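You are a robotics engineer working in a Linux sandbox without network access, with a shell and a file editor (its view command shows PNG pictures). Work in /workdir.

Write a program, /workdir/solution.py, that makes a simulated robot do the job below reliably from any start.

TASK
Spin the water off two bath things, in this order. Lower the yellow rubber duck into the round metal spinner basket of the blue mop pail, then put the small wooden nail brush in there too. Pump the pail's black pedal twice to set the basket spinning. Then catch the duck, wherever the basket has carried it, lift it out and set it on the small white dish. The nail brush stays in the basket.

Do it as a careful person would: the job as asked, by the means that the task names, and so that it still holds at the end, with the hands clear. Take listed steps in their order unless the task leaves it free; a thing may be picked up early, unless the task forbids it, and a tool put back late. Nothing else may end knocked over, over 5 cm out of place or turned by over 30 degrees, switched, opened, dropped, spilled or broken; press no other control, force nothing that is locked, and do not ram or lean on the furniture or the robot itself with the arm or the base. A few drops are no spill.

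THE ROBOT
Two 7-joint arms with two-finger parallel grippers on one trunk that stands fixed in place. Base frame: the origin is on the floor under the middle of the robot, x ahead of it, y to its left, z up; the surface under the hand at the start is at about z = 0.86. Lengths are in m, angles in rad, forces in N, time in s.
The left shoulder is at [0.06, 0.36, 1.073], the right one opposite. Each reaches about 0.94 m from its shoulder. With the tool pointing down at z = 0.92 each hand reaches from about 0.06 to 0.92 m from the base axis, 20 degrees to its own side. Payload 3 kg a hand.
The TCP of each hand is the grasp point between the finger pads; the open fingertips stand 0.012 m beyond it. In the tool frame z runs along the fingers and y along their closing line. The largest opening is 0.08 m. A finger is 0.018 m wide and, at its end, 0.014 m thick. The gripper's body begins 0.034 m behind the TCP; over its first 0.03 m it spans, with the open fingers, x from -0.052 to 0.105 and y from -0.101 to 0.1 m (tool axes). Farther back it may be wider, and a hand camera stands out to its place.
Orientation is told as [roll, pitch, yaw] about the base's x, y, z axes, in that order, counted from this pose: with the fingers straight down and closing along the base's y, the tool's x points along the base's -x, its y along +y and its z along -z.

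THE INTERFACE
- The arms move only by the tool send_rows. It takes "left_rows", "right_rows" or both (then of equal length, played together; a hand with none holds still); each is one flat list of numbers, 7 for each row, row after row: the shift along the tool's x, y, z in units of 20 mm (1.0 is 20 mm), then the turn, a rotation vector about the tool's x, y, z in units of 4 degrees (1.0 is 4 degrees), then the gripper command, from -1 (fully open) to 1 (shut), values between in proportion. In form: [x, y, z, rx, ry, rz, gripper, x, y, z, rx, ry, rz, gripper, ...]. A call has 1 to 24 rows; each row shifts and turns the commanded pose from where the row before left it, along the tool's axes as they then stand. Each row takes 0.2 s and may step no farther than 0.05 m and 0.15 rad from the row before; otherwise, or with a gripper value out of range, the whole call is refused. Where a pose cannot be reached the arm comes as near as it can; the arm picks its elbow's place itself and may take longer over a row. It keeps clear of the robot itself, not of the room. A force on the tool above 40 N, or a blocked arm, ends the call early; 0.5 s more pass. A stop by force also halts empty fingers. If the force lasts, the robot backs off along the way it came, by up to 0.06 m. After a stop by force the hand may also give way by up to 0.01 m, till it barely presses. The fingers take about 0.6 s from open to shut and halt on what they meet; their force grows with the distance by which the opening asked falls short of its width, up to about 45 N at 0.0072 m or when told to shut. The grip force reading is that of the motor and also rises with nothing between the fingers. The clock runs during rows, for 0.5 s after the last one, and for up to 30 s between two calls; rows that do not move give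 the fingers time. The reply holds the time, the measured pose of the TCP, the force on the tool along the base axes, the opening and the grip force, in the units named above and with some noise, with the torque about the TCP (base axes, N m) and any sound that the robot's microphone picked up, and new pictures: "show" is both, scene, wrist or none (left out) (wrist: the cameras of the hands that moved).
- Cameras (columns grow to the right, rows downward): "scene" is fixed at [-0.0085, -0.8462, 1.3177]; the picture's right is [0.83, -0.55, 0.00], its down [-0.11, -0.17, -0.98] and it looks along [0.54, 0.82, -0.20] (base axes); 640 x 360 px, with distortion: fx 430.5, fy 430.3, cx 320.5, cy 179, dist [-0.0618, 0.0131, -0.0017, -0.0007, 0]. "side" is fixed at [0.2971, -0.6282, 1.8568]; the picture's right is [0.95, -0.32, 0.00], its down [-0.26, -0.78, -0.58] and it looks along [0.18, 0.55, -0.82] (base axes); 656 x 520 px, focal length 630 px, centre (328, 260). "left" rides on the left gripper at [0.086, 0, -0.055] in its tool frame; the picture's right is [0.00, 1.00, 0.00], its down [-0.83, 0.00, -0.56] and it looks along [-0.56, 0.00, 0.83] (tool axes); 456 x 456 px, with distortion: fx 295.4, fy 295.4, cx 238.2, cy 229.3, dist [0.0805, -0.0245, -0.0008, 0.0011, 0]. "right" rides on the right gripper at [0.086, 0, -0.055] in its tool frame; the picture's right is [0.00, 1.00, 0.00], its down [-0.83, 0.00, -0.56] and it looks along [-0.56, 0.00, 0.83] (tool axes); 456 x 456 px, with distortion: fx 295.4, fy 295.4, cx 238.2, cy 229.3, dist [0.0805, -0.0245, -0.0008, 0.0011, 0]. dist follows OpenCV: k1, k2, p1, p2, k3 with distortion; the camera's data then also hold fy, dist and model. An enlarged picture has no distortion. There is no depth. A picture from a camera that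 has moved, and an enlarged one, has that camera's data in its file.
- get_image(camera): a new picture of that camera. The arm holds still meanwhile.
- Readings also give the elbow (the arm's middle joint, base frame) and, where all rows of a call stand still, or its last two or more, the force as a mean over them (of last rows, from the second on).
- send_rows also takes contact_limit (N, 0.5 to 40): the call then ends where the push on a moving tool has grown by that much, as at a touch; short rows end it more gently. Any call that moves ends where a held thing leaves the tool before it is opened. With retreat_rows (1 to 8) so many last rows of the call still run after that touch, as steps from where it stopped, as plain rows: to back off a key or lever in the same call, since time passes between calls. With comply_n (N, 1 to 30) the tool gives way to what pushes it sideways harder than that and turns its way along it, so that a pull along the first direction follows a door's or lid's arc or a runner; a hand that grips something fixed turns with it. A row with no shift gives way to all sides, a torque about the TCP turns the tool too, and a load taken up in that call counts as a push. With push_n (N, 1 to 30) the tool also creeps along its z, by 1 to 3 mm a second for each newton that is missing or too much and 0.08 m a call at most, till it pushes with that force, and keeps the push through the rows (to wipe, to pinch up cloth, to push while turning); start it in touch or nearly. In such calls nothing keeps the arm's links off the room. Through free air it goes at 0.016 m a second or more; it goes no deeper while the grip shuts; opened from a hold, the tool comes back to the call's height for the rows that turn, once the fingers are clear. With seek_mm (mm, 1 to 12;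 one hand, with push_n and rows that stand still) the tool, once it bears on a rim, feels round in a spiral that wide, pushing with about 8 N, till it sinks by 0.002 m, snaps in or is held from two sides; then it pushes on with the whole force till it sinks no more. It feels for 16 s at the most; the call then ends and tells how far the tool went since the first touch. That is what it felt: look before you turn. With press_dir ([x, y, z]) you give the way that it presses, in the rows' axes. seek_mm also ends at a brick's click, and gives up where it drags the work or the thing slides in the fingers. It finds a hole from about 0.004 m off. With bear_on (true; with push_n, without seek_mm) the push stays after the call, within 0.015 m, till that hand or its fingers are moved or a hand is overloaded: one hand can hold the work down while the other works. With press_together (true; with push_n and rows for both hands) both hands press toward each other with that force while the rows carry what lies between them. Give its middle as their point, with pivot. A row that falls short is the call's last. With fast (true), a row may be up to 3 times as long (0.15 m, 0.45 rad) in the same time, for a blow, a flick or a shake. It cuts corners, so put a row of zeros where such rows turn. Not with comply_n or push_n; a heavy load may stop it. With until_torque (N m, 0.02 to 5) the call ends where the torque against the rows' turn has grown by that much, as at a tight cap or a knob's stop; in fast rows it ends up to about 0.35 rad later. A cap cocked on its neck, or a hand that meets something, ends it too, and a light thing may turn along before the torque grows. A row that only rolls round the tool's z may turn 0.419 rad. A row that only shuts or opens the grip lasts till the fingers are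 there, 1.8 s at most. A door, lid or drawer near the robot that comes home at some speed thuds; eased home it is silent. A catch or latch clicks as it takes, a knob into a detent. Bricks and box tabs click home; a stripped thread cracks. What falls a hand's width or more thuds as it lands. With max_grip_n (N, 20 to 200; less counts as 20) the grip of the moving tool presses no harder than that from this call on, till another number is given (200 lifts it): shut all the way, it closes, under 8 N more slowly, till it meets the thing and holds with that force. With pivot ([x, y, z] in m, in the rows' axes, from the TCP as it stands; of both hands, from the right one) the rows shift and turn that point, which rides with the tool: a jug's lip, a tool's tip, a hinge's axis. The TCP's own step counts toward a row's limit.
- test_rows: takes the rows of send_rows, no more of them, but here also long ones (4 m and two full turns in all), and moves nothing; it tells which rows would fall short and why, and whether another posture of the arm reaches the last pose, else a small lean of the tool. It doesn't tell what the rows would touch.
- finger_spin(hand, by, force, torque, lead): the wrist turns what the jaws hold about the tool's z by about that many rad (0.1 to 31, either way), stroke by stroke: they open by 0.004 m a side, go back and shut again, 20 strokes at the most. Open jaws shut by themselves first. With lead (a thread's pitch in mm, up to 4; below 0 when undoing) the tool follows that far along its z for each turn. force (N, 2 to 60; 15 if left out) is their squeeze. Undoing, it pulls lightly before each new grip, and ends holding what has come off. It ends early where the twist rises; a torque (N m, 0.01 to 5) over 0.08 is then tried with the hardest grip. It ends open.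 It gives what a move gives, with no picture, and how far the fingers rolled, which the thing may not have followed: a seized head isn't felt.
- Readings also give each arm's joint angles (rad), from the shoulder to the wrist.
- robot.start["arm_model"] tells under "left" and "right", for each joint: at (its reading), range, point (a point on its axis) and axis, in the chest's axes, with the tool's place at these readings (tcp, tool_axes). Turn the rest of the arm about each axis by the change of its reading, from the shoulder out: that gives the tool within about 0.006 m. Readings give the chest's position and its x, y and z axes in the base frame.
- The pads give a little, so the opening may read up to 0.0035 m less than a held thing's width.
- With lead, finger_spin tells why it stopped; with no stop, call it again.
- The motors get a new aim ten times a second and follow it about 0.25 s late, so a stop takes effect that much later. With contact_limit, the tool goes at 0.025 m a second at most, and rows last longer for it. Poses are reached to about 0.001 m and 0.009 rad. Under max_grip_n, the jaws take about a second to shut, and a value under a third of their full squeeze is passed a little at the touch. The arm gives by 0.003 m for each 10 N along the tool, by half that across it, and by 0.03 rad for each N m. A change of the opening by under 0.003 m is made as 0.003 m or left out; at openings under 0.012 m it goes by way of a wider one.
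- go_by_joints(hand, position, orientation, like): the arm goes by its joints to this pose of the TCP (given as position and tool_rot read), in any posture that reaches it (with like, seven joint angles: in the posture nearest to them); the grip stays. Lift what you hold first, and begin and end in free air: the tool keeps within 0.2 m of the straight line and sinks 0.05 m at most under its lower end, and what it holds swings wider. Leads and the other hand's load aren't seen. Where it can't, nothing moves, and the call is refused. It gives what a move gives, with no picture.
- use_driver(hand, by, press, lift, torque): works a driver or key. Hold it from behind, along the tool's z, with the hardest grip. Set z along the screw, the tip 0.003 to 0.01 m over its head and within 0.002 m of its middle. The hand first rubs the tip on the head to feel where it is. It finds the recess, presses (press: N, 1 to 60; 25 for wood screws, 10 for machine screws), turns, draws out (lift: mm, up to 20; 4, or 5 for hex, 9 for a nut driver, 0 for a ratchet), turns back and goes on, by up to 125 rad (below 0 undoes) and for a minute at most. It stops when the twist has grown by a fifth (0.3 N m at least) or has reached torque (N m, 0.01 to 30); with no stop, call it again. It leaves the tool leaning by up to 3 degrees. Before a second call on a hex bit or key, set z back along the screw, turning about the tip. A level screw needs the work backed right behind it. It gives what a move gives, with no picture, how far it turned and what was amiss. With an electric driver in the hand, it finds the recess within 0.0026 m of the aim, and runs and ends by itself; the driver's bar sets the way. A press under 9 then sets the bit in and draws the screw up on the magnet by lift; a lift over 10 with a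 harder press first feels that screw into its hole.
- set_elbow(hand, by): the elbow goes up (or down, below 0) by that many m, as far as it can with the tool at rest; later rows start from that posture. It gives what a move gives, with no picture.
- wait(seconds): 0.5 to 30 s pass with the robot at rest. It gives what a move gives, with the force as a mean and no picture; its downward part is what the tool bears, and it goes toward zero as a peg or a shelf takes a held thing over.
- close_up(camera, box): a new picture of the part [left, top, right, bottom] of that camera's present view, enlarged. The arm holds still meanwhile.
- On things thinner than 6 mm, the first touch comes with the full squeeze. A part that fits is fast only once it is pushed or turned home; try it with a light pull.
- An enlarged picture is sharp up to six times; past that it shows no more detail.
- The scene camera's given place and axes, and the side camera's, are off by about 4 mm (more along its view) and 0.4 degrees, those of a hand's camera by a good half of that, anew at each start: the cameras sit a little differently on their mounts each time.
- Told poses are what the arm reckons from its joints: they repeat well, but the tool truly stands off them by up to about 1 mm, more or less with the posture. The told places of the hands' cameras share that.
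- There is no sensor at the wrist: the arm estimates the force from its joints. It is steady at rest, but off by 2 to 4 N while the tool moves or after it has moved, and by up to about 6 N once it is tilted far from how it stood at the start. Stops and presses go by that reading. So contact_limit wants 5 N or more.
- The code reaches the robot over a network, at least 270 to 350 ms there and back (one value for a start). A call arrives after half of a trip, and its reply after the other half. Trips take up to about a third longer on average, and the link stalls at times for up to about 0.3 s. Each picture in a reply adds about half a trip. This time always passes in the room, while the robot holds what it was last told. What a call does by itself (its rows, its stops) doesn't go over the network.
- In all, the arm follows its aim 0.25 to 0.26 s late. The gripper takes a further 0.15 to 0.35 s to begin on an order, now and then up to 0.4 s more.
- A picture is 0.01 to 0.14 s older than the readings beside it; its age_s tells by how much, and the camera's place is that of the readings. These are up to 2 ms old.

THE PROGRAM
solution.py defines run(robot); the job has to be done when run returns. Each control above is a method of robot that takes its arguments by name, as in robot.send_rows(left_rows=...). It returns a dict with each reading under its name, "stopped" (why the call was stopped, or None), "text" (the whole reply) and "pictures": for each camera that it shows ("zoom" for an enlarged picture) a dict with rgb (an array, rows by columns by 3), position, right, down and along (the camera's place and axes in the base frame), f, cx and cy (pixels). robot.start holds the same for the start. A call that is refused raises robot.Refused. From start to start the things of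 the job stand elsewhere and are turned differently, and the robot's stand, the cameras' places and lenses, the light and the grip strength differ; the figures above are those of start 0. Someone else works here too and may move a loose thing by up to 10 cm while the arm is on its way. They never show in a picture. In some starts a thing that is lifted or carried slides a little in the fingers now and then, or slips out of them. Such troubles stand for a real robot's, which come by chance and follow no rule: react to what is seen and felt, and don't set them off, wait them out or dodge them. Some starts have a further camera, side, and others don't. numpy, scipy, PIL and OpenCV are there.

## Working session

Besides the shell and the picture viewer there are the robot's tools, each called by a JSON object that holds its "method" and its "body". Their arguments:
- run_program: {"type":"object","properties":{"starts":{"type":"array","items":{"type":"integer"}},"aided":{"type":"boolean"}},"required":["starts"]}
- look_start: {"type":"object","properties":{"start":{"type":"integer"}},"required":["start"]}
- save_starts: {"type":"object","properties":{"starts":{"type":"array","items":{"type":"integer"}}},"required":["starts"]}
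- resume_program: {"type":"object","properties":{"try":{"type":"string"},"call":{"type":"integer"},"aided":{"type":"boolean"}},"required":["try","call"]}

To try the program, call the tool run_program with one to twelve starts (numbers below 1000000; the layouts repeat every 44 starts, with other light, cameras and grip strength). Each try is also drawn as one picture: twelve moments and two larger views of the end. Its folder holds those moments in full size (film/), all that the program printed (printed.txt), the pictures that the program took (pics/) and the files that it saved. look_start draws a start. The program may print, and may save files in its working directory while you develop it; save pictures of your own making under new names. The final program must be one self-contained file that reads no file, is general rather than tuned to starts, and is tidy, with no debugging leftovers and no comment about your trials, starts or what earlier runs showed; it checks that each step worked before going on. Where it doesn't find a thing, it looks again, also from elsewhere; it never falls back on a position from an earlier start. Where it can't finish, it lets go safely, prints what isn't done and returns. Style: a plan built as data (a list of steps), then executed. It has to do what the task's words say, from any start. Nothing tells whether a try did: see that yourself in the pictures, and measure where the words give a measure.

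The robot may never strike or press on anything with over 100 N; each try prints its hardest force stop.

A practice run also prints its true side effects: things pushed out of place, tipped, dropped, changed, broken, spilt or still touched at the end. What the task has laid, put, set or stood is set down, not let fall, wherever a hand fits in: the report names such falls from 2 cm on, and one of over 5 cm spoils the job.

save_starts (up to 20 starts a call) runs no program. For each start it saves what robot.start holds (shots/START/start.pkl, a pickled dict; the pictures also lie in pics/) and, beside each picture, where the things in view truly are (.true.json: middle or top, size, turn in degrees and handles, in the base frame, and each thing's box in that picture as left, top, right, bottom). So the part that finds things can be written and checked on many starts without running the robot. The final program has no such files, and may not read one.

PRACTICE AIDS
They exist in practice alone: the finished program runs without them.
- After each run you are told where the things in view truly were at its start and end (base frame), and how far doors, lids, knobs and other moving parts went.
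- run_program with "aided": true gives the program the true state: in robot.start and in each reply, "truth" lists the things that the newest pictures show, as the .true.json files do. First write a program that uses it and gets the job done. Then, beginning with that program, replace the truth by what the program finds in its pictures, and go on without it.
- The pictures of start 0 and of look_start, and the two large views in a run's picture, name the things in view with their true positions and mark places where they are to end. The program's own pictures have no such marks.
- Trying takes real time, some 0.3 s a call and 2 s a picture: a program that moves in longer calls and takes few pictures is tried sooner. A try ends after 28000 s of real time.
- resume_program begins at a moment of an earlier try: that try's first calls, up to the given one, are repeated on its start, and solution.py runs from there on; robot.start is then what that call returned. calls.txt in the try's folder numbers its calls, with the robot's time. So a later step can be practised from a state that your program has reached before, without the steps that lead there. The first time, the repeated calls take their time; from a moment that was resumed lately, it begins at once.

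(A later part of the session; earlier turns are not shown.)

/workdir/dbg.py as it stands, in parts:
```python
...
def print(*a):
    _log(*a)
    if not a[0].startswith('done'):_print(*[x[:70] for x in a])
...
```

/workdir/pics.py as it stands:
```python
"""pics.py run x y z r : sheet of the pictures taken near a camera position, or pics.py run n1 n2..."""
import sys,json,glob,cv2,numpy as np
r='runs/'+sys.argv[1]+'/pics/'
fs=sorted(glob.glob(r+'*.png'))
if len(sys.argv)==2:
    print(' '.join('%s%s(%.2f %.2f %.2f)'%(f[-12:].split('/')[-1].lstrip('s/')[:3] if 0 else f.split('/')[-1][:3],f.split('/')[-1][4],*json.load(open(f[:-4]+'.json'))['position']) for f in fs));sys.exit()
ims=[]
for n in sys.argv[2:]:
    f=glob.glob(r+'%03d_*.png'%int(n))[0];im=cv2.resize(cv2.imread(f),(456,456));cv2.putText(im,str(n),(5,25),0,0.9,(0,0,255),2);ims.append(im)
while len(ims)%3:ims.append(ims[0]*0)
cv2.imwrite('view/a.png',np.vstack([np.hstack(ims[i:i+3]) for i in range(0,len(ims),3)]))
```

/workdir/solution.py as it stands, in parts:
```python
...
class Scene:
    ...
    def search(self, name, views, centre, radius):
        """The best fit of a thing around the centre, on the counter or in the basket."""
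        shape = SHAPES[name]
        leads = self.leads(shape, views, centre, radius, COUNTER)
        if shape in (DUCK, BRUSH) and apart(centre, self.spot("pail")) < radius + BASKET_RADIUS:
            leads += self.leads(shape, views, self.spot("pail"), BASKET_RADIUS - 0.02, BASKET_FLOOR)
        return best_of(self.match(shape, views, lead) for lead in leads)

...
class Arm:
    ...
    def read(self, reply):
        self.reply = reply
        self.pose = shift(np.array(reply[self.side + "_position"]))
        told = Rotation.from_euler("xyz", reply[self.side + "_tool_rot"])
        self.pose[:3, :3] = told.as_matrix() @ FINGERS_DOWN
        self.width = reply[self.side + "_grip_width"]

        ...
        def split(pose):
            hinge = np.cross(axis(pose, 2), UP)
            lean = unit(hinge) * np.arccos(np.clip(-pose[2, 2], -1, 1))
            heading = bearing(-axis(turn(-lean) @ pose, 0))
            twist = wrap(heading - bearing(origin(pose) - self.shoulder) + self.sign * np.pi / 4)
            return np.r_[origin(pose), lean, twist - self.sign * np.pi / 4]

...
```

{"method": "run_program", "body": {"starts": [201,206,211,216,222,227,233,238,244,249,255,260]}}

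```text
start 201: the program ran to its end; ended at 334 s after 90 calls; force stops 0; side effects: none; picture: runs/052_start201/film.png
truly, at the start (base frame, m): rubber duck middle [0.81, -0.407, 0.898], turned -40.0 degrees; mop spinner basket top [0.516, -0.587, 0.978], turned -44.0 degrees; nail brush middle [0.644, -0.317, 0.877], turned 52.0 degrees; mop pail pedal middle [0.363, -0.74, 0.956], turned to -0.0 degrees (shut 0.0, open 42.0); tablet dish middle [0.762, -0.23, 0.867], turned -120.0 degrees; mop spinner basket middle [0.516, -0.587, 1.001], turned to 1.3 degrees (shut 0.0, open 360.0)
truly, at the end (base frame, m): rubber duck middle [0.761, -0.229, 0.902], turned -33.0 degrees; mop spinner basket top [0.515, -0.586, 0.978], turned -67.0 degrees; nail brush middle [0.543, -0.649, 0.995], turned 24.0 degrees; mop pail pedal middle [0.363, -0.741, 0.956], turned to -0.0 degrees (shut 0.0, open 42.0); tablet dish middle [0.762, -0.23, 0.867], turned -120.0 degrees; mop spinner basket middle [0.515, -0.586, 1.001], turned to 3937.1 degrees (shut 0.0, open 360.0); spin mop pail middle [0.508, -0.593, 0.98], turned -44.0 degrees
truly, parts that move: mop pail pedal turns from 0 (shut) to 42 (open) degrees: -0 at the start, -0 to 41.9 on the way, -0 at the end; mop spinner basket turns from 0 (shut) to 360 (open) degrees: 1.3 at the start, 1.2 to 1497.2 on the way, 1497.2 at the end; toothbrush button slides from 0 (shut) to 4 (open) mm: -0 at the start, -0 to -0 on the way, -0 at the end; brush washer switch slides from 0 (shut) to 14 (open) mm: 0 at the start, 0 to 0 on the way, 0 at the end; steriliser start button slides from 0 (shut) to 4 (open) mm: -0 at the start, -0 to -0 on the way, -0 at the end; charger contact bridge turns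 from 0 (shut) to 115 (open) degrees: 115 at the start, 115 to 115 on the way, 115 at the end; nail polish drawer slides from 0 (shut) to 370 (open) mm: 0 at the start, 0 to 0 on the way, 0 at the end; battery drawer slides from 0 (shut) to 370 (open) mm: 0 at the start, 0 to 0 on the way, 0 at the end
done: find the things
done: lower the duck into the basket
done: put the brush into the basket
done: pump the pedal twice and let the basket spin
done: set the duck on the dish
done: leave the brush in the basket
done: take the hands away

start 206: the program ran to its end; ended at 416 s after 112 calls; force stops 0; side effects: none; picture: runs/052_start206/film.png
truly, at the start (base frame, m): rubber duck middle [0.632, 0.266, 0.898], turned 10.0 degrees; mop spinner basket top [0.68, -0.15, 0.978], turned 1.0 degrees; nail brush middle [0.703, 0.161, 0.877], turned -141.0 degrees; mop pail pedal middle [0.68, -0.367, 0.956], turned to -0.0 degrees (shut 0.0, open 42.0); tablet dish middle [0.718, 0.43, 0.867], turned -52.0 degrees; mop spinner basket middle [0.68, -0.15, 1.001], turned to 1.3 degrees (shut 0.0, open 360.0); toothbrush button middle [0.858, 0.22, 0.945], slid to -0.0 (shut 0.0, open 0.004); toothbrush button middle [0.858, 0.15, 0.945], slid to -0.0 (shut 0.0, open 0.004); electric toothbrush middle [0.875, 0.22, 0.966], turned -90.0 degrees; electric toothbrush middle [0.875, 0.15, 0.966], turned -90.0 degrees
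truly, at the end (base frame, m): rubber duck middle [0.721, 0.43, 0.902], turned -150.0 degrees; mop spinner basket top [0.68, -0.15, 0.978], turned 176.0 degrees; nail brush middle [0.668, -0.08, 0.995], turned 7.0 degrees; mop pail pedal middle [0.68, -0.367, 0.956], turned to -0.0 degrees (shut 0.0, open 42.0); tablet dish middle [0.718, 0.43, 0.867], turned -52.0 degrees
truly, parts that move: mop pail pedal turns from 0 (shut) to 42 (open) degrees: -0 at the start, -0 to 42 on the way, -0 at the end; mop spinner basket turns from 0 (shut) to 360 (open) degrees: 1.3 at the start, 0.8 to 4135.6 on the way, 4135.6 at the end; toothbrush button slides from 0 (shut) to 4 (open) mm: -0 at the start, -0 to -0 on the way, -0 at the end; brush washer switch slides from 0 (shut) to 14 (open) mm: 0 at the start, 0 to 0 on the way, 0 at the end; steriliser start button slides from 0 (shut) to 4 (open) mm: -0 at the start, -0 to -0 on the way, -0 at the end; steriliser lid turns from 0 (shut) to 100 (open) degrees: -0 at the start, -0 to -0 on the way, -0 at the end; nail polish drawer slides from 0 (shut) to 370 (open) mm: 0 at the start, 0 to 0 on the way, 0 at the end; brush washer disc turns from 0 (shut) to 360 (open) degrees: -0 at the start, -0 to -0 on the way, -0 at the end
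done: find the things
done: lower the duck into the basket
done: put the brush into the basket
done: pump the pedal twice and let the basket spin
done: set the duck on the dish
done: leave the brush in the basket
done: take the hands away

start 211: the program ran to its end; ended at 423 s after 113 calls; force stops 0; side effects: none; picture: runs/052_start211/film.png
truly, at the start (base frame, m): rubber duck middle [0.552, 0.06, 0.898], turned -54.0 degrees; mop spinner basket top [0.48, -0.15, 0.978], turned 1.0 degrees; nail brush middle [0.399, 0.121, 0.877], turned -106.0 degrees; mop pail pedal middle [0.48, -0.367, 0.956], turned to -0.0 degrees (shut 0.0, open 42.0); tablet dish middle [0.447, 0.342, 0.867], turned -99.0 degrees; mop spinner basket middle [0.48, -0.15, 1.001], turned to 1.3 degrees (shut 0.0, open 360.0); toothbrush button middle [0.658, 0.15, 0.945], slid to -0.0 (shut 0.0, open 0.004); toothbrush button middle [0.658, 0.22, 0.945], slid to -0.0 (shut 0.0, open 0.004); electric toothbrush middle [0.675, 0.15, 0.966], turned -90.0 degrees; electric toothbrush middle [0.675, 0.22, 0.966], turned -90.0 degrees; nail polish middle [1.005, -0.312, 1.305], turned -101.0 degrees; nail polish middle [1.005, -0.251, 1.305], turned -87.0 degrees; nail polish middle [1.005, -0.374, 1.305], turned -81.0 degrees; spin mop pail middle [0.48, -0.16, 0.98], turned 0.0 degrees; gel polish middle [0.67, -0.29, 0.895], turned -90.0 degrees; lipstick middle [1.003, -0.182, 1.305], turned -96.0 degrees
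truly, at the end (base frame, m): rubber duck middle [0.447, 0.343, 0.902], turned -91.0 degrees; nail brush middle [0.419, -0.196, 0.995], turned 127.0 degrees; mop pail pedal middle [0.481, -0.367, 0.956], turned to -0.0 degrees (shut 0.0, open 42.0); tablet dish middle [0.447, 0.342, 0.867], turned -99.0 degrees; cleaning tablet middle [0.43, 0.59, 0.863], turned -90.0 degrees; cleaning tablet middle [0.43, 0.65, 0.863], turned -90.0 degrees; small jug middle [0.498, -0.793, 0.908], turned -150.0 degrees; water jug middle [0.505, 0.82, 0.93], turned 180.0 degrees
truly, parts that move: mop pail pedal turns from 0 (shut) to 42 (open) degrees: -0 at the start, -0 to 40.3 on the way, -0 at the end; mop spinner basket turns from 0 (shut) to 360 (open) degrees: 1.3 at the start, -2 to 1.3 on the way, -2 at the end; toothbrush button slides from 0 (shut) to 4 (open) mm: -0 at the start, -0 to -0 on the way, -0 at the end; brush washer switch slides from 0 (shut) to 14 (open) mm: 0 at the start, 0 to 0 on the way, 0 at the end; steriliser start button slides from 0 (shut) to 4 (open) mm: -0 at the start, -0 to -0 on the way, -0 at the end; charger contact bridge turns from 0 (shut) to 115 (open) degrees: 115 at the start, 115 to 115 on the way, 115 at the end; nail polish drawer slides from 0 (shut) to 370 (open) mm: 0 at the start, 0 to 0 on the way, 0 at the end; monday lid turns from 0 (shut) to 110 (open) degrees: -0 at the start, -0 to -0 on the way, -0 at the end
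done: find the things
done: lower the duck into the basket
done: put the brush into the basket
done: pump the pedal twice and let the basket spin
done: set the duck on the dish
done: leave the brush in the basket
done: take the hands away

start 216: the program ran to its end; ended at 330 s after 88 calls; force stops 0; side effects: none; picture: runs/052_start216/film.png
truly, at the start (base frame, m): rubber duck middle [0.615, -0.501, 0.898], turned 151.0 degrees; mop spinner basket top [0.41, -0.622, 0.978], turned -44.0 degrees; nail brush middle [0.528, -0.445, 0.877], turned -144.0 degrees; mop pail pedal middle [0.257, -0.776, 0.956], turned to -0.0 degrees (shut 0.0, open 42.0); tablet dish middle [0.719, -0.231, 0.867], turned 39.0 degrees; mop spinner basket middle [0.41, -0.622, 1.001], turned to 1.3 degrees (shut 0.0, open 360.0)
truly, at the end (base frame, m): rubber duck middle [0.719, -0.233, 0.902], turned -105.0 degrees; mop spinner basket top [0.41, -0.622, 0.978], turned -6.0 degrees; nail brush middle [0.455, -0.641, 0.995], turned 169.0 degrees; mop pail pedal middle [0.257, -0.776, 0.956], turned to -0.0 degrees (shut 0.0, open 42.0); tablet dish middle [0.719, -0.231, 0.867], turned 39.0 degrees; mop spinner basket middle [0.41, -0.622, 1.001], turned to 3998.6 degrees (shut 0.0, open 360.0); spin mop pail middle [0.403, -0.629, 0.98], turned -45.0 degrees
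truly, parts that move: mop pail pedal turns from 0 (shut) to 42 (open) degrees: -0 at the start, -0 to 40.2 on the way, -0 at the end; mop spinner basket turns from 0 (shut) to 360 (open) degrees: 1.3 at the start, 0.6 to 4002.6 on the way, 3998.6 at the end; brush washer switch slides from 0 (shut) to 14 (open) mm: 0 at the start, 0 to 0 on the way, 0 at the end; toothbrush button slides from 0 (shut) to 4 (open) mm: -0 at the start, -0 to -0 on the way, -0 at the end; steriliser start button slides from 0 (shut) to 4 (open) mm: -0 at the start, -0 to -0 on the way, -0 at the end; charger contact bridge turns from 0 (shut) to 115 (open) degrees: 115 at the start, 115 to 115 on the way, 115 at the end; nail polish drawer slides from 0 (shut) to 370 (open) mm: 0 at the start, 0 to 0 on the way, 0 at the end; battery drawer slides from 0 (shut) to 370 (open) mm: 0 at the start, 0 to 0 on the way, 0 at the end
done: find the things
done: lower the duck into the basket
done: put the brush into the basket
done: pump the pedal twice and let the basket spin
done: set the duck on the dish
done: leave the brush in the basket
done: take the hands away

start 222: the program ran to its end; ended at 379 s after 104 calls; force stops 0; side effects: none; picture: runs/052_start222/film.png
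truly, at the start (base frame, m): rubber duck middle [0.525, 0.139, 0.898], turned 89.0 degrees; mop spinner basket top [0.53, -0.1, 0.978], turned 1.0 degrees; nail brush middle [0.435, 0.103, 0.877], turned -94.0 degrees; mop pail pedal middle [0.53, -0.317, 0.956], turned to -0.0 degrees (shut 0.0, open 42.0); tablet dish middle [0.492, 0.354, 0.867], turned 80.0 degrees; mop spinner basket middle [0.53, -0.1, 1.001], turned to 1.3 degrees (shut 0.0, open 360.0); spin mop pail middle [0.53, -0.11, 0.98], turned 0.0 degrees
truly, at the end (base frame, m): rubber duck middle [0.488, 0.354, 0.902], turned 28.0 degrees; mop spinner basket top [0.53, -0.1, 0.978], turned -42.0 degrees; nail brush middle [0.564, -0.138, 0.995], turned -85.0 degrees; mop pail pedal middle [0.531, -0.317, 0.956], turned to -0.0 degrees (shut 0.0, open 42.0); tablet dish middle [0.492, 0.354, 0.867], turned 80.0 degrees; cleaning tablet middle [0.48, 0.64, 0.863], turned -90.0 degrees; small jug middle [0.548, -0.743, 0.908], turned -150.0 degrees
truly, parts that move: mop pail pedal turns from 0 (shut) to 42 (open) degrees: -0 at the start, -0 to 40.1 on the way, -0 at the end; mop spinner basket turns from 0 (shut) to 360 (open) degrees: 1.3 at the start, -0.5 to 3917.8 on the way, 3917.7 at the end; brush washer switch slides from 0 (shut) to 14 (open) mm: 0 at the start, 0 to 0 on the way, 0 at the end; mop spinner basket turns from 0 (shut) to 360 (open) degrees: 1.3 at the start, -0.6 to 3808.6 on the way, 3808.6 at the end; toothbrush button slides from 0 (shut) to 4 (open) mm: -0 at the start, -0 to -0 on the way, -0 at the end; ultrasonic start button slides from 0 (shut) to 4 (open) mm: -0 at the start, -0 to -0 on the way, -0 at the end; steriliser start button slides from 0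 (shut) to 4 (open) mm: -0 at the start, -0 to -0 on the way, -0 at the end; nail polish drawer slides from 0 (shut) to 370 (open) mm: 0 at the start, 0 to 0 on the way, 0 at the end
done: find the things
done: lower the duck into the basket
done: put the brush into the basket
done: pump the pedal twice and let the basket spin
done: set the duck on the dish
done: leave the brush in the basket
done: take the hands away

start 227: the program ran to its end; ended at 385 s after 100 calls; force stops 0; side effects: none; picture: runs/052_start227/film.png
truly, at the start (base frame, m): rubber duck middle [0.541, 0.068, 0.898], turned 100.0 degrees; mop spinner basket top [0.48, -0.15, 0.978], turned 1.0 degrees; nail brush middle [0.393, 0.065, 0.877], turned -87.0 degrees; mop pail pedal middle [0.48, -0.367, 0.956], turned to -0.0 degrees (shut 0.0, open 42.0); tablet dish middle [0.531, 0.428, 0.867], turned 28.0 degrees; mop spinner basket middle [0.48, -0.15, 1.001], turned to 1.3 degrees (shut 0.0, open 360.0); toothbrush button middle [0.658, 0.15, 0.945], slid to -0.0 (shut 0.0, open 0.004); toothbrush button middle [0.658, 0.22, 0.945], slid to -0.0 (shut 0.0, open 0.004); electric toothbrush middle [0.675, 0.15, 0.966], turned -90.0 degrees; electric toothbrush middle [0.675, 0.22, 0.966], turned -90.0 degrees; spin mop pail middle [0.48, -0.16, 0.98], turned 0.0 degrees
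truly, at the end (base frame, m): rubber duck middle [0.533, 0.426, 0.902], turned -134.0 degrees; mop spinner basket top [0.48, -0.15, 0.978], turned 87.0 degrees; nail brush middle [0.465, -0.08, 0.995], turned 10.0 degrees; mop pail pedal middle [0.481, -0.367, 0.956], turned to -0.0 degrees (shut 0.0, open 42.0); tablet dish middle [0.531, 0.428, 0.867], turned 28.0 degrees; cleaning tablet middle [0.43, 0.59, 0.863], turned -90.0 degrees; cleaning tablet middle [0.43, 0.65, 0.863], turned -90.0 degrees; small jug middle [0.498, -0.793, 0.908], turned -150.0 degrees; water jug middle [0.505, 0.82, 0.93], turned 180.0 degrees
truly, parts that move: mop pail pedal turns from 0 (shut) to 42 (open) degrees: -0 at the start, -0 to 40.7 on the way, -0 at the end; mop spinner basket turns from 0 (shut) to 360 (open) degrees: 1.3 at the start, 0.9 to 3687 on the way, 3687 at the end; toothbrush button slides from 0 (shut) to 4 (open) mm: -0 at the start, -0 to -0 on the way, -0 at the end; brush washer switch slides from 0 (shut) to 14 (open) mm: 0 at the start, 0 to 0 on the way, 0 at the end; steriliser start button slides from 0 (shut) to 4 (open) mm: -0 at the start, -0 to -0 on the way, -0 at the end; steriliser lid turns from 0 (shut) to 100 (open) degrees: -0 at the start, -0 to -0 on the way, -0 at the end; charger contact bridge turns from 0 (shut) to 115 (open) degrees: 115 at the start, 115 to 115 on the way, 115 at the end; nail polish drawer slides from 0 (shut) to 370 (open) mm: 0 at the start, 0 to 0 on the way, 0 at the end
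done: find the things
done: lower the duck into the basket
done: put the brush into the basket
done: pump the pedal twice and let the basket spin
done: set the duck on the dish
done: leave the brush in the basket
done: take the hands away

start 233: the program ran to its end; ended at 447 s after 111 calls; force stops 0; side effects: none; picture: runs/052_start233/film.png
truly, at the start (base frame, m): rubber duck middle [0.698, 0.222, 0.898], turned -110.0 degrees; mop spinner basket top [0.58, -0.05, 0.978], turned 1.0 degrees; nail brush middle [0.528, 0.194, 0.877], turned 1.0 degrees; mop pail pedal middle [0.58, -0.267, 0.956], turned to -0.0 degrees (shut 0.0, open 42.0); tablet dish middle [0.563, 0.378, 0.867], turned 65.0 degrees; mop spinner basket middle [0.58, -0.05, 1.001], turned to 1.3 degrees (shut 0.0, open 360.0); spin mop pail middle [0.58, -0.06, 0.98], turned 0.0 degrees
truly, at the end (base frame, m): rubber duck middle [0.564, 0.377, 0.902], turned -85.0 degrees; mop spinner basket top [0.579, -0.05, 0.978], turned 156.0 degrees; nail brush middle [0.525, -0.102, 0.995], turned 133.0 degrees; mop pail pedal middle [0.581, -0.267, 0.956], turned to -0.0 degrees (shut 0.0, open 42.0); tablet dish middle [0.563, 0.378, 0.867], turned 65.0 degrees; cleaning tablet middle [0.53, 0.69, 0.863], turned -90.0 degrees
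truly, parts that move: mop pail pedal turns from 0 (shut) to 42 (open) degrees: -0 at the start, -0 to 39.8 on the way, -0 at the end; mop spinner basket turns from 0 (shut) to 360 (open) degrees: 1.3 at the start, -5.5 to 1403.5 on the way, 1403.5 at the end; brush washer switch slides from 0 (shut) to 14 (open) mm: 0 at the start, 0 to 0 on the way, 0 at the end; toothbrush button slides from 0 (shut) to 4 (open) mm: -0 at the start, -0 to -0 on the way, -0 at the end; steriliser start button slides from 0 (shut) to 4 (open) mm: -0 at the start, -0 to -0 on the way, -0 at the end; charger contact bridge turns from 0 (shut) to 115 (open) degrees: 115 at the start, 115 to 115 on the way, 115 at the end; nail polish drawer slides from 0 (shut) to 370 (open) mm: 0 at the start, 0 to 0 on the way, 0 at the end; battery drawer slides from 0 (shut) to 370 (open) mm: 0 at the start, 0 to 0 on the way, 0 at the end
done: find the things
done: lower the duck into the basket
put the brush into the basket: stopped in row 6 (right hand): the held thing left the tool; the commanded pose is now the measured one; trying again
done: put the brush into the basket
done: pump the pedal twice and let the basket spin
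done: set the duck on the dish
done: leave the brush in the basket
done: take the hands away

start 238: the program ran to its end; ended at 356 s after 94 calls; force stops 0; side effects: none; picture: runs/052_start238/film.png
truly, at the start (base frame, m): rubber duck middle [0.721, -0.418, 0.898], turned -73.0 degrees; mop spinner basket top [0.446, -0.587, 0.978], turned -44.0 degrees; nail brush middle [0.598, -0.372, 0.877], turned 160.0 degrees; mop pail pedal middle [0.292, -0.74, 0.956], turned to -0.0 degrees (shut 0.0, open 42.0); tablet dish middle [0.771, -0.216, 0.867], turned 43.0 degrees; mop spinner basket middle [0.446, -0.587, 1.001], turned to 1.3 degrees (shut 0.0, open 360.0); spin mop pail middle [0.439, -0.594, 0.98], turned -45.0 degrees
truly, at the end (base frame, m): rubber duck middle [0.772, -0.215, 0.902], turned -104.0 degrees; mop spinner basket top [0.445, -0.587, 0.978], turned 113.0 degrees; nail brush middle [0.425, -0.538, 0.995], turned -83.0 degrees; mop pail pedal middle [0.293, -0.741, 0.956], turned to -0.0 degrees (shut 0.0, open 42.0); tablet dish middle [0.771, -0.216, 0.867], turned 43.0 degrees; mop spinner basket middle [0.445, -0.587, 1.001], turned to 4118.1 degrees (shut 0.0, open 360.0); spin mop pail middle [0.438, -0.594, 0.98], turned -45.0 degrees
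truly, parts that move: mop pail pedal turns from 0 (shut) to 42 (open) degrees: -0 at the start, -0 to 41.4 on the way, -0 at the end; mop spinner basket turns from 0 (shut) to 360 (open) degrees: 1.3 at the start, 1 to 4.1 on the way, 3.4 at the end; brush washer switch slides from 0 (shut) to 14 (open) mm: 0 at the start, 0 to 0 on the way, 0 at the end; toothbrush button slides from 0 (shut) to 4 (open) mm: -0 at the start, -0 to -0 on the way, -0 at the end; steriliser start button slides from 0 (shut) to 4 (open) mm: -0 at the start, -0 to -0 on the way, -0 at the end; charger contact bridge turns from 0 (shut) to 115 (open) degrees: 115 at the start, 115 to 115 on the way, 115 at the end; nail polish drawer slides from 0 (shut) to 370 (open) mm: 0 at the start, 0 to 0 on the way, 0 at the end; battery drawer slides from 0 (shut) to 370 (open) mm: 0 at the start, 0 to 0 on the way, 0 at the end
done: find the things
done: lower the duck into the basket
put the brush into the basket: the brush is no longer where it was; trying again
done: put the brush into the basket
done: pump the pedal twice and let the basket spin
done: set the duck on the dish
done: leave the brush in the basket
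done: take the hands away

start 244: the program ran to its end; ended at 381 s after 102 calls; force stops 0; side effects: none; picture: runs/052_start244/film.png
truly, at the start (base frame, m): rubber duck middle [0.444, 0.16, 0.898], turned 109.0 degrees; mop spinner basket top [0.48, -0.15, 0.978], turned 1.0 degrees; nail brush middle [0.5, 0.065, 0.877], turned 166.0 degrees; mop pail pedal middle [0.48, -0.367, 0.956], turned to -0.0 degrees (shut 0.0, open 42.0); tablet dish middle [0.431, 0.478, 0.867], turned 3.0 degrees; mop spinner basket middle [0.48, -0.15, 1.001], turned to 1.3 degrees (shut 0.0, open 360.0); spin mop pail middle [0.48, -0.16, 0.98], turned 0.0 degrees; toothbrush button middle [0.658, 0.15, 0.945], slid to -0.0 (shut 0.0, open 0.004); toothbrush button middle [0.658, 0.22, 0.945], slid to -0.0 (shut 0.0, open 0.004); electric toothbrush middle [0.675, 0.15, 0.966], turned -90.0 degrees; electric toothbrush middle [0.675, 0.22, 0.966], turned -90.0 degrees
truly, at the end (base frame, m): rubber duck middle [0.431, 0.477, 0.902], turned 16.0 degrees; mop spinner basket top [0.479, -0.15, 0.978], turned -67.0 degrees; nail brush middle [0.49, -0.161, 0.995], turned 73.0 degrees; mop pail pedal middle [0.481, -0.367, 0.956], turned to -0.0 degrees (shut 0.0, open 42.0); tablet dish middle [0.431, 0.478, 0.867], turned 3.0 degrees; cleaning tablet middle [0.43, 0.59, 0.863], turned -90.0 degrees; cleaning tablet middle [0.43, 0.65, 0.863], turned -90.0 degrees; small jug middle [0.498, -0.793, 0.908], turned -150.0 degrees; water jug middle [0.505, 0.82, 0.93], turned 180.0 degrees
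truly, parts that move: mop pail pedal turns from 0 (shut) to 42 (open) degrees: -0 at the start, -0 to 40.7 on the way, -0 at the end; mop spinner basket turns from 0 (shut) to 360 (open) degrees: 1.3 at the start, 0.1 to 1581.4 on the way, 1581.4 at the end; toothbrush button slides from 0 (shut) to 4 (open) mm: -0 at the start, -0 to -0 on the way, -0 at the end; steriliser start button slides from 0 (shut) to 4 (open) mm: -0 at the start, -0 to -0 on the way, -0 at the end; nail polish drawer slides from 0 (shut) to 370 (open) mm: 0 at the start, 0 to 0 on the way, 0 at the end; battery drawer slides from 0 (shut) to 370 (open) mm: 0 at the start, 0 to 0 on the way, 0 at the end; brush washer disc turns from 0 (shut) to 360 (open) degrees: -0 at the start, -0 to -0 on the way, -0 at the end; charger contact bridge turns from 0 (shut) to 115 (open) degrees: 115 at the start, 115 to 115 on the way, 115 at the end
done: find the things
done: lower the duck into the basket
done: put the brush into the basket
done: pump the pedal twice and let the basket spin
done: set the duck on the dish
done: leave the brush in the basket
done: take the hands away

start 249: the program ran to its end; ended at 474 s after 125 calls; force stops 0; side effects: none; picture: runs/052_start249/film.png
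truly, at the start (base frame, m): rubber duck middle [0.443, 0.528, 0.898], turned -3.0 degrees; mop spinner basket top [0.622, 0.41, 0.978], turned 46.0 degrees; nail brush middle [0.213, 0.716, 0.877], turned 21.0 degrees; mop pail pedal middle [0.776, 0.257, 0.956], turned to -0.0 degrees (shut 0.0, open 42.0); tablet dish middle [0.12, 0.839, 0.867], turned 18.0 degrees; mop spinner basket middle [0.622, 0.41, 1.001], turned to 1.3 degrees (shut 0.0, open 360.0); spin mop pail middle [0.629, 0.403, 0.98], turned 45.0 degrees; toothbrush button middle [0.536, 0.748, 0.945], slid to -0.0 (shut 0.0, open 0.004)
truly, at the end (base frame, m): rubber duck middle [0.122, 0.835, 0.902], turned -127.0 degrees; mop spinner basket top [0.62, 0.41, 0.978], turned 133.0 degrees; nail brush middle [0.579, 0.426, 0.996], turned 158.0 degrees; mop pail pedal middle [0.773, 0.257, 0.956], turned to -0.0 degrees (shut 0.0, open 42.0); tablet dish middle [0.12, 0.839, 0.867], turned 18.0 degrees; electric toothbrush middle [0.499, 0.81, 0.966], turned -45.0 degrees; wax disc middle [0.212, -0.75, 0.866], turned -45.0 degrees; electric toothbrush middle [0.548, 0.76, 0.966], turned -45.0 degrees; mop spinner basket middle [0.62, 0.411, 1.001], turned to 6207.7 degrees (shut 0.0, open 360.0); wax disc middle [0.166, -0.795, 0.866], turned -45.0 degrees
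truly, parts that move: mop pail pedal turns from 0 (shut) to 42 (open) degrees: -0 at the start, -0 to 42 on the way, -0 at the end; mop spinner basket turns from 0 (shut) to 360 (open) degrees: 1.3 at the start, -1.1 to 4078.3 on the way, 4078.3 at the end; toothbrush button slides from 0 (shut) to 4 (open) mm: -0 at the start, -0 to -0 on the way, -0 at the end; brush washer switch slides from 0 (shut) to 14 (open) mm: 0 at the start, 0 to 0 on the way, 0 at the end; nail polish drawer slides from 0 (shut) to 370 (open) mm: 0 at the start, 0 to 0 on the way, 0 at the end; brush washer disc turns from 0 (shut) to 360 (open) degrees: -0 at the start, -0 to -0 on the way, -0 at the end; charger contact bridge turns from 0 (shut) to 115 (open) degrees: 115 at the start, 115 to 115 on the way, 115 at the end; steriliser start button slides from 0 (shut) to 4 (open) mm: -0 at the start, -0 to -0 on the way, -0 at the end
done: find the things
lower the duck into the basket: the duck slipped out of the fingers; trying again
done: lower the duck into the basket
put the brush into the basket: the brush slipped out of the fingers; trying again
done: put the brush into the basket
pump the pedal twice and let the basket spin: the pedal didn't go all the way down; trying again
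done: pump the pedal twice and let the basket spin
done: set the duck on the dish
done: leave the brush in the basket
done: take the hands away

start 255: the program ran to its end; ended at 450 s after 118 calls; force stops 0; side effects: none; picture: runs/052_start255/film.png
truly, at the start (base frame, m): rubber duck middle [0.552, 0.06, 0.898], turned -54.0 degrees; mop spinner basket top [0.48, -0.15, 0.978], turned 1.0 degrees; nail brush middle [0.399, 0.121, 0.877], turned -106.0 degrees; mop pail pedal middle [0.48, -0.367, 0.956], turned to -0.0 degrees (shut 0.0, open 42.0); tablet dish middle [0.447, 0.342, 0.867], turned -99.0 degrees; mop spinner basket middle [0.48, -0.15, 1.001], turned to 1.3 degrees (shut 0.0, open 360.0)
truly, at the end (base frame, m): rubber duck middle [0.449, 0.343, 0.902], turned -90.0 degrees; mop spinner basket top [0.479, -0.15, 0.978], turned 29.0 degrees; nail brush middle [0.55, -0.155, 0.995], turned -96.0 degrees; mop pail pedal middle [0.481, -0.367, 0.956], turned to -0.0 degrees (shut 0.0, open 42.0); tablet dish middle [0.447, 0.342, 0.867], turned -99.0 degrees; cleaning tablet middle [0.43, 0.59, 0.863], turned -90.0 degrees; cleaning tablet middle [0.43, 0.65, 0.863], turned -90.0 degrees; small jug middle [0.498, -0.793, 0.908], turned -150.0 degrees; water jug middle [0.505, 0.82, 0.93], turned 180.0 degrees
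truly, parts that move: mop pail pedal turns from 0 (shut) to 42 (open) degrees: -0 at the start, -0 to 41.8 on the way, -0 at the end; mop spinner basket turns from 0 (shut) to 360 (open) degrees: 1.3 at the start, 0.8 to 1519.7 on the way, 1519.7 at the end; brush washer switch slides from 0 (shut) to 14 (open) mm: 0 at the start, 0 to 0 on the way, 0 at the end; toothbrush button slides from 0 (shut) to 4 (open) mm: -0 at the start, -0 to -0 on the way, -0 at the end; steriliser start button slides from 0 (shut) to 4 (open) mm: -0 at the start, -0 to -0 on the way, -0 at the end; charger contact bridge turns from 0 (shut) to 115 (open) degrees: 115 at the start, 115 to 115 on the way, 115 at the end; nail polish drawer slides from 0 (shut) to 370 (open) mm: 0 at the start, 0 to 0 on the way, 0 at the end; brush washer disc turns from 0 (shut) to 360 (open) degrees: -0 at the start, -0 to -0 on the way, -0 at the end
done: find the things
done: lower the duck into the basket
done: put the brush into the basket
done: pump the pedal twice and let the basket spin
done: set the duck on the dish
done: leave the brush in the basket
done: take the hands away

start 260: the program ran to its end; ended at 355 s after 99 calls; force stops 0; side effects: none; picture: runs/052_start260/film.png
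truly, at the start (base frame, m): rubber duck middle [0.615, -0.501, 0.898], turned 151.0 degrees; mop spinner basket top [0.41, -0.622, 0.978], turned -44.0 degrees; nail brush middle [0.528, -0.445, 0.877], turned -144.0 degrees; mop pail pedal middle [0.257, -0.776, 0.956], turned to -0.0 degrees (shut 0.0, open 42.0); tablet dish middle [0.719, -0.231, 0.867], turned 39.0 degrees; mop spinner basket middle [0.41, -0.622, 1.001], turned to 1.3 degrees (shut 0.0, open 360.0); spin mop pail middle [0.403, -0.629, 0.98], turned -45.0 degrees; toothbrush button middle [0.748, -0.536, 0.945], slid to -0.0 (shut 0.0, open 0.004)
truly, at the end (base frame, m): rubber duck middle [0.721, -0.231, 0.902], turned -106.0 degrees; mop spinner basket top [0.409, -0.622, 0.978], turned 126.0 degrees; nail brush middle [0.355, -0.617, 0.995], turned -33.0 degrees; mop pail pedal middle [0.257, -0.776, 0.956], turned to -0.0 degrees (shut 0.0, open 42.0); tablet dish middle [0.719, -0.231, 0.867], turned 39.0 degrees; mop spinner basket middle [0.409, -0.622, 1.001], turned to 3770.9 degrees (shut 0.0, open 360.0); spin mop pail middle [0.403, -0.629, 0.98], turned -45.0 degrees
truly, parts that move: mop pail pedal turns from 0 (shut) to 42 (open) degrees: -0 at the start, -0 to 39.5 on the way, -0 at the end; mop spinner basket turns from 0 (shut) to 360 (open) degrees: 1.3 at the start, 1 to 1478.8 on the way, 1478.8 at the end; toothbrush button slides from 0 (shut) to 4 (open) mm: -0 at the start, -0 to -0 on the way, -0 at the end; brush washer switch slides from 0 (shut) to 14 (open) mm: 0 at the start, 0 to 0 on the way, 0 at the end; charger contact bridge turns from 0 (shut) to 115 (open) degrees: 115 at the start, 115 to 115 on the way, 115 at the end; nail polish drawer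 slides from 0 (shut) to 370 (open) mm: 0 at the start, 0 to 0 on the way, 0 at the end; battery drawer slides from 0 (shut) to 370 (open) mm: 0 at the start, 0 to 0 on the way, 0 at the end; brush washer disc turns from 0 (shut) to 360 (open) degrees: -0 at the start, -0 to -0 on the way, -0 at the end
done: find the things
done: lower the duck into the basket
done: put the brush into the basket
done: pump the pedal twice and let the basket spin
set the duck on the dish: the duck slipped out of the fingers; trying again
done: set the duck on the dish
done: leave the brush in the basket
done: take the hands away
```

```bash
cd /workdir; cp solution.py final_052.py; ls runs/052_start249; cat runs/052_start249/printed.txt; sed -n 72,105p runs/052_start249/calls.txt | cut -c1-150; python3 pics.py 052_start249 | tr ' ' '\n' | paste -sd' ' | cut -c1-2600; grep -l "all the way down" runs/*/printed.txt runs/*/log.txt 2>/dev/null
```

```text
calls.txt
film
film.png
pics
printed.txt
solution.py
done: find the things
lower the duck into the basket: the duck slipped out of the fingers; trying again
done: lower the duck into the basket
put the brush into the basket: the brush slipped out of the fingers; trying again
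done: put the brush into the basket
pump the pedal twice and let the basket spin: the pedal didn't go all the way down; trying again
done: pump the pedal twice and let the basket spin
done: set the duck on the dish
done: leave the brush in the basket
done: take the hands away
72 293.3 s send_rows
73 297.8 s send_rows
74 306.1 s send_rows
75 311.8 s send_rows
76 316.9 s send_rows
77 318.1 s set_elbow
78 324.5 s send_rows
79 328.3 s send_rows
80 330.2 s send_rows
81 331.4 s send_rows
82 333.2 s send_rows
83 335.1 s send_rows
84 336.7 s send_rows
85 338.4 s send_rows
86 340.5 s send_rows
87 343.2 s send_rows
88 347.5 s send_rows
89 352.8 s send_rows
90 358.3 s send_rows
91 363.6 s send_rows
92 365.2 s set_elbow
93 371.8 s send_rows
94 375.4 s send_rows
95 377.3 s send_rows
96 378.4 s send_rows
97 380.3 s send_rows
98 382.4 s send_rows
99 385.0 s send_rows
100 387.1 s send_rows
101 389.2 s send_rows
102 393.4 s send_rows
103 397.8 s send_rows
104 407.3 s send_rows
105 408.5 s set_elbow
000l(0.35 0.51 1.35) 000r(0.32 0.04 1.37) 000s(0.66 -0.41 1.47) 000s(1.12 0.39 2.22) 004l(0.54 0.43 1.25) 005l(0.64 0.48 1.25) 007l(0.81 0.33 1.25) 008l(0.85 0.23 1.25) 010l(0.26 0.81 1.25) 012l(0.12 0.77 1.25) 013l(0.02 0.87 1.25) 015l(0.10 0.74 1.25) 016l(0.34 0.50 1.25) 018l(0.42 0.63 1.25) 023l(0.49 0.53 1.08) 025l(0.50 0.53 1.01) 028l(0.49 0.53 1.03) 034l(0.46 0.64 1.28) 037l(0.48 0.59 1.25) 038l(0.50 0.75 1.25) 040l(0.36 0.71 1.25) 044l(0.34 0.73 1.04) 046l(0.34 0.73 0.97) 049l(0.34 0.73 1.00) 052l(0.62 0.47 1.24) 056l(0.64 0.46 1.11) 062l(0.64 0.48 1.25) 063l(0.55 0.43 1.25) 065l(0.14 0.64 1.25) 066l(0.14 0.79 1.25) 070l(0.18 0.69 1.04) 072l(0.18 0.69 0.97) 074l(0.18 0.69 0.99) 079l(0.29 0.55 1.25) 080l(0.25 0.71 1.25) 084l(0.31 0.63 1.04) 086l(0.31 0.63 0.97) 088l(0.31 0.63 1.00) 091l(0.61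 0.36 1.23) 094l(0.61 0.37 1.10) 100l(0.60 0.34 1.25) 101l(0.55 0.43 1.25) 102l(0.65 0.26 1.24) 104l(0.82 0.33 1.25) 107l(0.88 0.18 1.10) 117l(0.70 0.41 1.25) 119l(0.62 0.49 1.25) 120l(0.65 0.26 1.24) 121l(0.82 0.33 1.25) 125l(0.88 0.18 1.10) 131l(0.70 0.41 1.25) 133l(0.70 0.41 1.25) 134l(0.70 0.41 1.25) 135l(0.62 0.49 1.25) 136l(0.54 0.41 1.25) 140l(0.57 0.43 1.16) 143l(0.57 0.43 1.11) 147l(0.07 0.75 1.02) 150l(0.07 0.75 0.99) 155l(0.07 0.75 1.25) 156l(0.03 0.89 1.25) 158l(0.64 0.48 1.25) 159l(0.55 0.43 1.25)
runs/052_start249/printed.txt
```

```bash
cd /workdir; cat > probe3.py <<'E'
def run(robot):
    s=robot.start
    print('\n'.join(l[:230] for l in s['text'].split('\n') if not l.startswith(('right','chest'))))
    r=robot.get_image(camera='left')
    tr=r['truth'];tr=tr['things'] if isinstance(tr,dict) else tr
    for x in tr:
        if 'pedal' in x['name'] or 'basket' in x['name']:print({k:v for k,v in x.items() if k!='box'})
E
cp probe3.py solution.py
```

```text
(no output)
```

{"method": "resume_program", "body": {"try": "052_start249", "call": 84, "aided": true}}

```text
start 249: the program ran to its end; ended at 337 s after 1 calls; force stops 0; side effects: mop pail pedal is still touched; picture: runs/053_start249/film.png
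truly, at the start (base frame, m): rubber duck middle [0.443, 0.528, 0.898], turned -3.0 degrees; mop spinner basket top [0.622, 0.41, 0.978], turned 46.0 degrees; nail brush middle [0.213, 0.716, 0.877], turned 21.0 degrees; mop pail pedal middle [0.776, 0.257, 0.956], turned to -0.0 degrees (shut 0.0, open 42.0); tablet dish middle [0.12, 0.839, 0.867], turned 18.0 degrees; mop spinner basket middle [0.622, 0.41, 1.001], turned to 1.3 degrees (shut 0.0, open 360.0); spin mop pail middle [0.629, 0.403, 0.98], turned 45.0 degrees; toothbrush button middle [0.536, 0.748, 0.945], slid to -0.0 (shut 0.0, open 0.004)
truly, at the end (base frame, m): rubber duck middle [0.677, 0.393, 1.016], turned 156.0 degrees; mop spinner basket top [0.622, 0.409, 0.978], turned 146.0 degrees; nail brush middle [0.578, 0.415, 0.996], turned 172.0 degrees; mop pail pedal middle [0.774, 0.259, 0.926], turned to 32.5 degrees (shut 0.0, open 42.0); tablet dish middle [0.12, 0.839, 0.867], turned 18.0 degrees; nail tip holder middle [0.986, 0.322, 0.868], turned -45.0 degrees; spin mop pail middle [0.629, 0.403, 0.98], turned 45.0 degrees; battery drawer middle [0.815, 0.32, 0.71], slid to 0.0 (shut 0.0, open 0.37); mop spinner basket middle [0.622, 0.409, 1.001], turned to 3700.7 degrees (shut 0.0, open 360.0); powder brush middle [0.728, 0.545, 0.875], turned -45.0 degrees; polish mixer cup middle [0.977, 0.564, 0.923], turned to -0.0 degrees (shut 0.0, open 360.0); nail lamp button middle [1.153, 0.368, 0.953], slid to -0.0 (shut 0.0, open 0.004); polish mixer middle [0.976, 0.566, 0.885], turned -45.0 degrees; nail lamp middle [1.132, 0.411, 0.905], turned -45.0 degrees; wax disc middle [0.212, -0.75, 0.866], turned -45.0 degrees; rechargeable battery middle [0.647, 0.654, 0.884], turned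 -45.0 degrees
truly, parts that move: mop pail pedal turns from 0 (shut) to 42 (open) degrees: -0 at the start, -0 to 42 on the way, 32.5 at the end; mop spinner basket turns from 0 (shut) to 360 (open) degrees: 1.3 at the start, -1.1 to 1354.7 on the way, 1354.7 at the end; toothbrush button slides from 0 (shut) to 4 (open) mm: -0 at the start, -0 to -0 on the way, -0 at the end; brush washer switch slides from 0 (shut) to 14 (open) mm: 0 at the start, 0 to 0 on the way, 0 at the end; nail polish drawer slides from 0 (shut) to 370 (open) mm: 0 at the start, 0 to 0 on the way, 0 at the end; steriliser lid turns from 0 (shut) to 100 (open) degrees: -0 at the start, -0 to -0 on the way, -0 at the end; battery drawer slides from 0 (shut) to 370 (open) mm: 0 at the start, 0 to 0 on the way, 0 at the end; brush washer disc turns from 0 (shut) to 360 (open) degrees: -0 at the start, -0 to -0 on the way, -0 at the end
t: 336.7
left_position: [0.8002, 0.2349, 0.9339]
left_tool_rot: [-0.15, -0.14, 2.667]
left_contact_force: [9.8, -3.3, 20.4]
left_ft_torque: [-0.15, 0.14, 0.11]
left_grip_width: 0.0
left_grip_force: 33.6
left_joint angles: [-0.014, 0.911, 0.382, 1.066, -0.49, 1.34, -3.234]
left_elbow: [0.3571, 0.333, 1.2061]
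left joints allow a turn about the tool's z of: [0.524, -5.585]
stopped in row 1 (left hand): the force on the tool changed by as much as was asked; the commanded pose now lies on the row's line, as far along as the tool got
{'name': 'mop spinner basket', 'top': [0.622, 0.409, 0.978], 'size': [0.18, 0.18], 'yaw': 51.0}
{'name': 'mop pail pedal', 'centre': [0.774, 0.259, 0.926], 'handles': [[0.796, 0.237, 0.921]], 'moves': 'turns', 'axis': [0.7, 0.71, 0.0], 'pivot': [0.738, 0.295, 0.945], 'now': 32.5, 'shut_open': [0.0, 42.0]}
{'name': 'mop spinner basket', 'centre': [0.622, 0.409, 1.001], 'moves': 'turns', 'axis': [0.0, 0.0, 1.0], 'pivot': [0.622, 0.409, 0.97], 'now': 3606.1, 'shut_open': [0.0, 360.0]}
```

```bash
cd /workdir; cp final_052.py solution.py; ls -d runs/05[3-9]*
```

```text
runs/053_start249
```

```bash
cd /workdir; cp probe3.py solution.py
```

```text
(no output)
```

{"method": "resume_program", "body": {"try": "052_start249", "call": 83, "aided": true}}

```text
start 249: the program ran to its end; ended at 336 s after 1 calls; force stops 0; side effects: mop pail pedal is still touched; picture: runs/054_start249/film.png
truly, at the start (base frame, m): rubber duck middle [0.443, 0.528, 0.898], turned -3.0 degrees; mop spinner basket top [0.622, 0.41, 0.978], turned 46.0 degrees; nail brush middle [0.213, 0.716, 0.877], turned 21.0 degrees; mop pail pedal middle [0.776, 0.257, 0.956], turned to -0.0 degrees (shut 0.0, open 42.0); tablet dish middle [0.12, 0.839, 0.867], turned 18.0 degrees; mop spinner basket middle [0.622, 0.41, 1.001], turned to 1.3 degrees (shut 0.0, open 360.0); spin mop pail middle [0.629, 0.403, 0.98], turned 45.0 degrees; toothbrush button middle [0.536, 0.748, 0.945], slid to -0.0 (shut 0.0, open 0.004)
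truly, at the end (base frame, m): rubber duck middle [0.659, 0.453, 1.016], turned -137.0 degrees; mop spinner basket top [0.622, 0.409, 0.978], turned -147.0 degrees; nail brush middle [0.599, 0.371, 0.996], turned -122.0 degrees; mop pail pedal middle [0.773, 0.26, 0.921], turned to 37.5 degrees (shut 0.0, open 42.0); tablet dish middle [0.12, 0.839, 0.867], turned 18.0 degrees; nail tip holder middle [0.986, 0.322, 0.868], turned -45.0 degrees; spin mop pail middle [0.629, 0.402, 0.98], turned 45.0 degrees; battery drawer middle [0.815, 0.32, 0.71], slid to 0.0 (shut 0.0, open 0.37); mop spinner basket middle [0.622, 0.409, 1.001], turned to 3047.2 degrees (shut 0.0, open 360.0); powder brush middle [0.728, 0.545, 0.875], turned -45.0 degrees; polish mixer cup middle [0.977, 0.564, 0.923], turned to -0.0 degrees (shut 0.0, open 360.0); polish mixer middle [0.976, 0.566, 0.885], turned -45.0 degrees; nail lamp button middle [1.153, 0.368, 0.953], slid to -0.0 (shut 0.0, open 0.004); nail lamp middle [1.132, 0.411, 0.905], turned -45.0 degrees; wax disc middle [0.212, -0.75, 0.866], turned -45.0 degrees; rechargeable battery middle [0.647, 0.654, 0.884], turned -45.0 degrees
truly, parts that move: mop pail pedal turns from 0 (shut) to 42 (open) degrees: -0 at the start, -0 to 42 on the way, 37.5 at the end; mop spinner basket turns from 0 (shut) to 360 (open) degrees: 1.3 at the start, -1.1 to 1354.7 on the way, 1354.7 at the end; toothbrush button slides from 0 (shut) to 4 (open) mm: -0 at the start, -0 to -0 on the way, -0 at the end; brush washer switch slides from 0 (shut) to 14 (open) mm: 0 at the start, 0 to 0 on the way, 0 at the end; nail polish drawer slides from 0 (shut) to 370 (open) mm: 0 at the start, 0 to 0 on the way, 0 at the end; steriliser lid turns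 from 0 (shut) to 100 (open) degrees: -0 at the start, -0 to -0 on the way, -0 at the end; battery drawer slides from 0 (shut) to 370 (open) mm: 0 at the start, 0 to 0 on the way, 0 at the end; brush washer disc turns from 0 (shut) to 360 (open) degrees: -0 at the start, -0 to -0 on the way, -0 at the end
t: 335.1
left_position: [0.7989, 0.2371, 0.9278]
left_tool_rot: [-0.157, -0.145, 2.669]
left_contact_force: [10.3, 0.5, 24.0]
left_ft_torque: [-0.01, 0.18, 0.07]
left_grip_width: 0.0
left_grip_force: 33.5
left_joint angles: [-0.014, 0.911, 0.379, 1.082, -0.497, 1.33, -3.229]
left_elbow: [0.3571, 0.334, 1.2061]
left joints allow a turn about the tool's z of: [0.524, -5.585]
{'name': 'mop spinner basket', 'top': [0.622, 0.409, 0.978], 'size': [0.18, 0.18], 'yaw': 21.0}
{'name': 'mop pail pedal', 'centre': [0.773, 0.26, 0.921], 'handles': [[0.794, 0.239, 0.914]], 'moves': 'turns', 'axis': [0.7, 0.71, 0.0], 'pivot': [0.738, 0.295, 0.945], 'now': 37.5, 'shut_open': [0.0, 42.0]}
{'name': 'mop spinner basket', 'centre': [0.622, 0.409, 1.001], 'moves': 'turns', 'axis': [0.0, 0.0, 1.0], 'pivot': [0.622, 0.409, 0.97], 'now': 2855.6, 'shut_open': [0.0, 360.0]}
```

```bash
cd /workdir; cp final_052.py solution.py; cat > t77.py <<'E'
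import re,glob
n=0
for f in sorted(glob.glob('runs/04[3489]*/log.txt')+glob.glob('runs/051*/log.txt')):
    s=open(f).read()
    if 'PRESS' not in s:continue
    seg=s[s.rindex('PRESS'):];seg=seg[seg.index('lower to 0.010'):];seg=seg[:seg.index(' look')]
    out=[]
    for l in seg.split('\n')[1:]:
        m=re.search(r'off \S+ \[(.*?)\].*\[(.*?)\]$',l)
        if 'STOP' in l:out.append('STOP')
        elif m:
            z=float(m[1].split()[2]);F=[float(x) for x in m[2].split(',')]
            if F[2]>5:out.append('%.0fmm/%.0fN'%(z,sum(x*x for x in F)**.5))
    n+=1
    if len(out)>2:print(f[5:-8],*out)
print(n)
E
python3 t77.py
```

```text
044_start118 11mm/24N 12mm/26N 4mm/31N
044_start120 10mm/24N 12mm/25N 4mm/29N
048_start129 11mm/20N 12mm/22N STOP 11mm/20N
048_start131 10mm/21N 12mm/23N 2mm/25N
049_start137 9mm/20N 12mm/21N 2mm/23N
049_start141 11mm/21N 13mm/25N 2mm/28N
049_start144 10mm/19N 11mm/24N 2mm/26N
051_start155 10mm/19N 13mm/22N 2mm/26N
051_start187 11mm/18N 12mm/21N 3mm/24N
46
```

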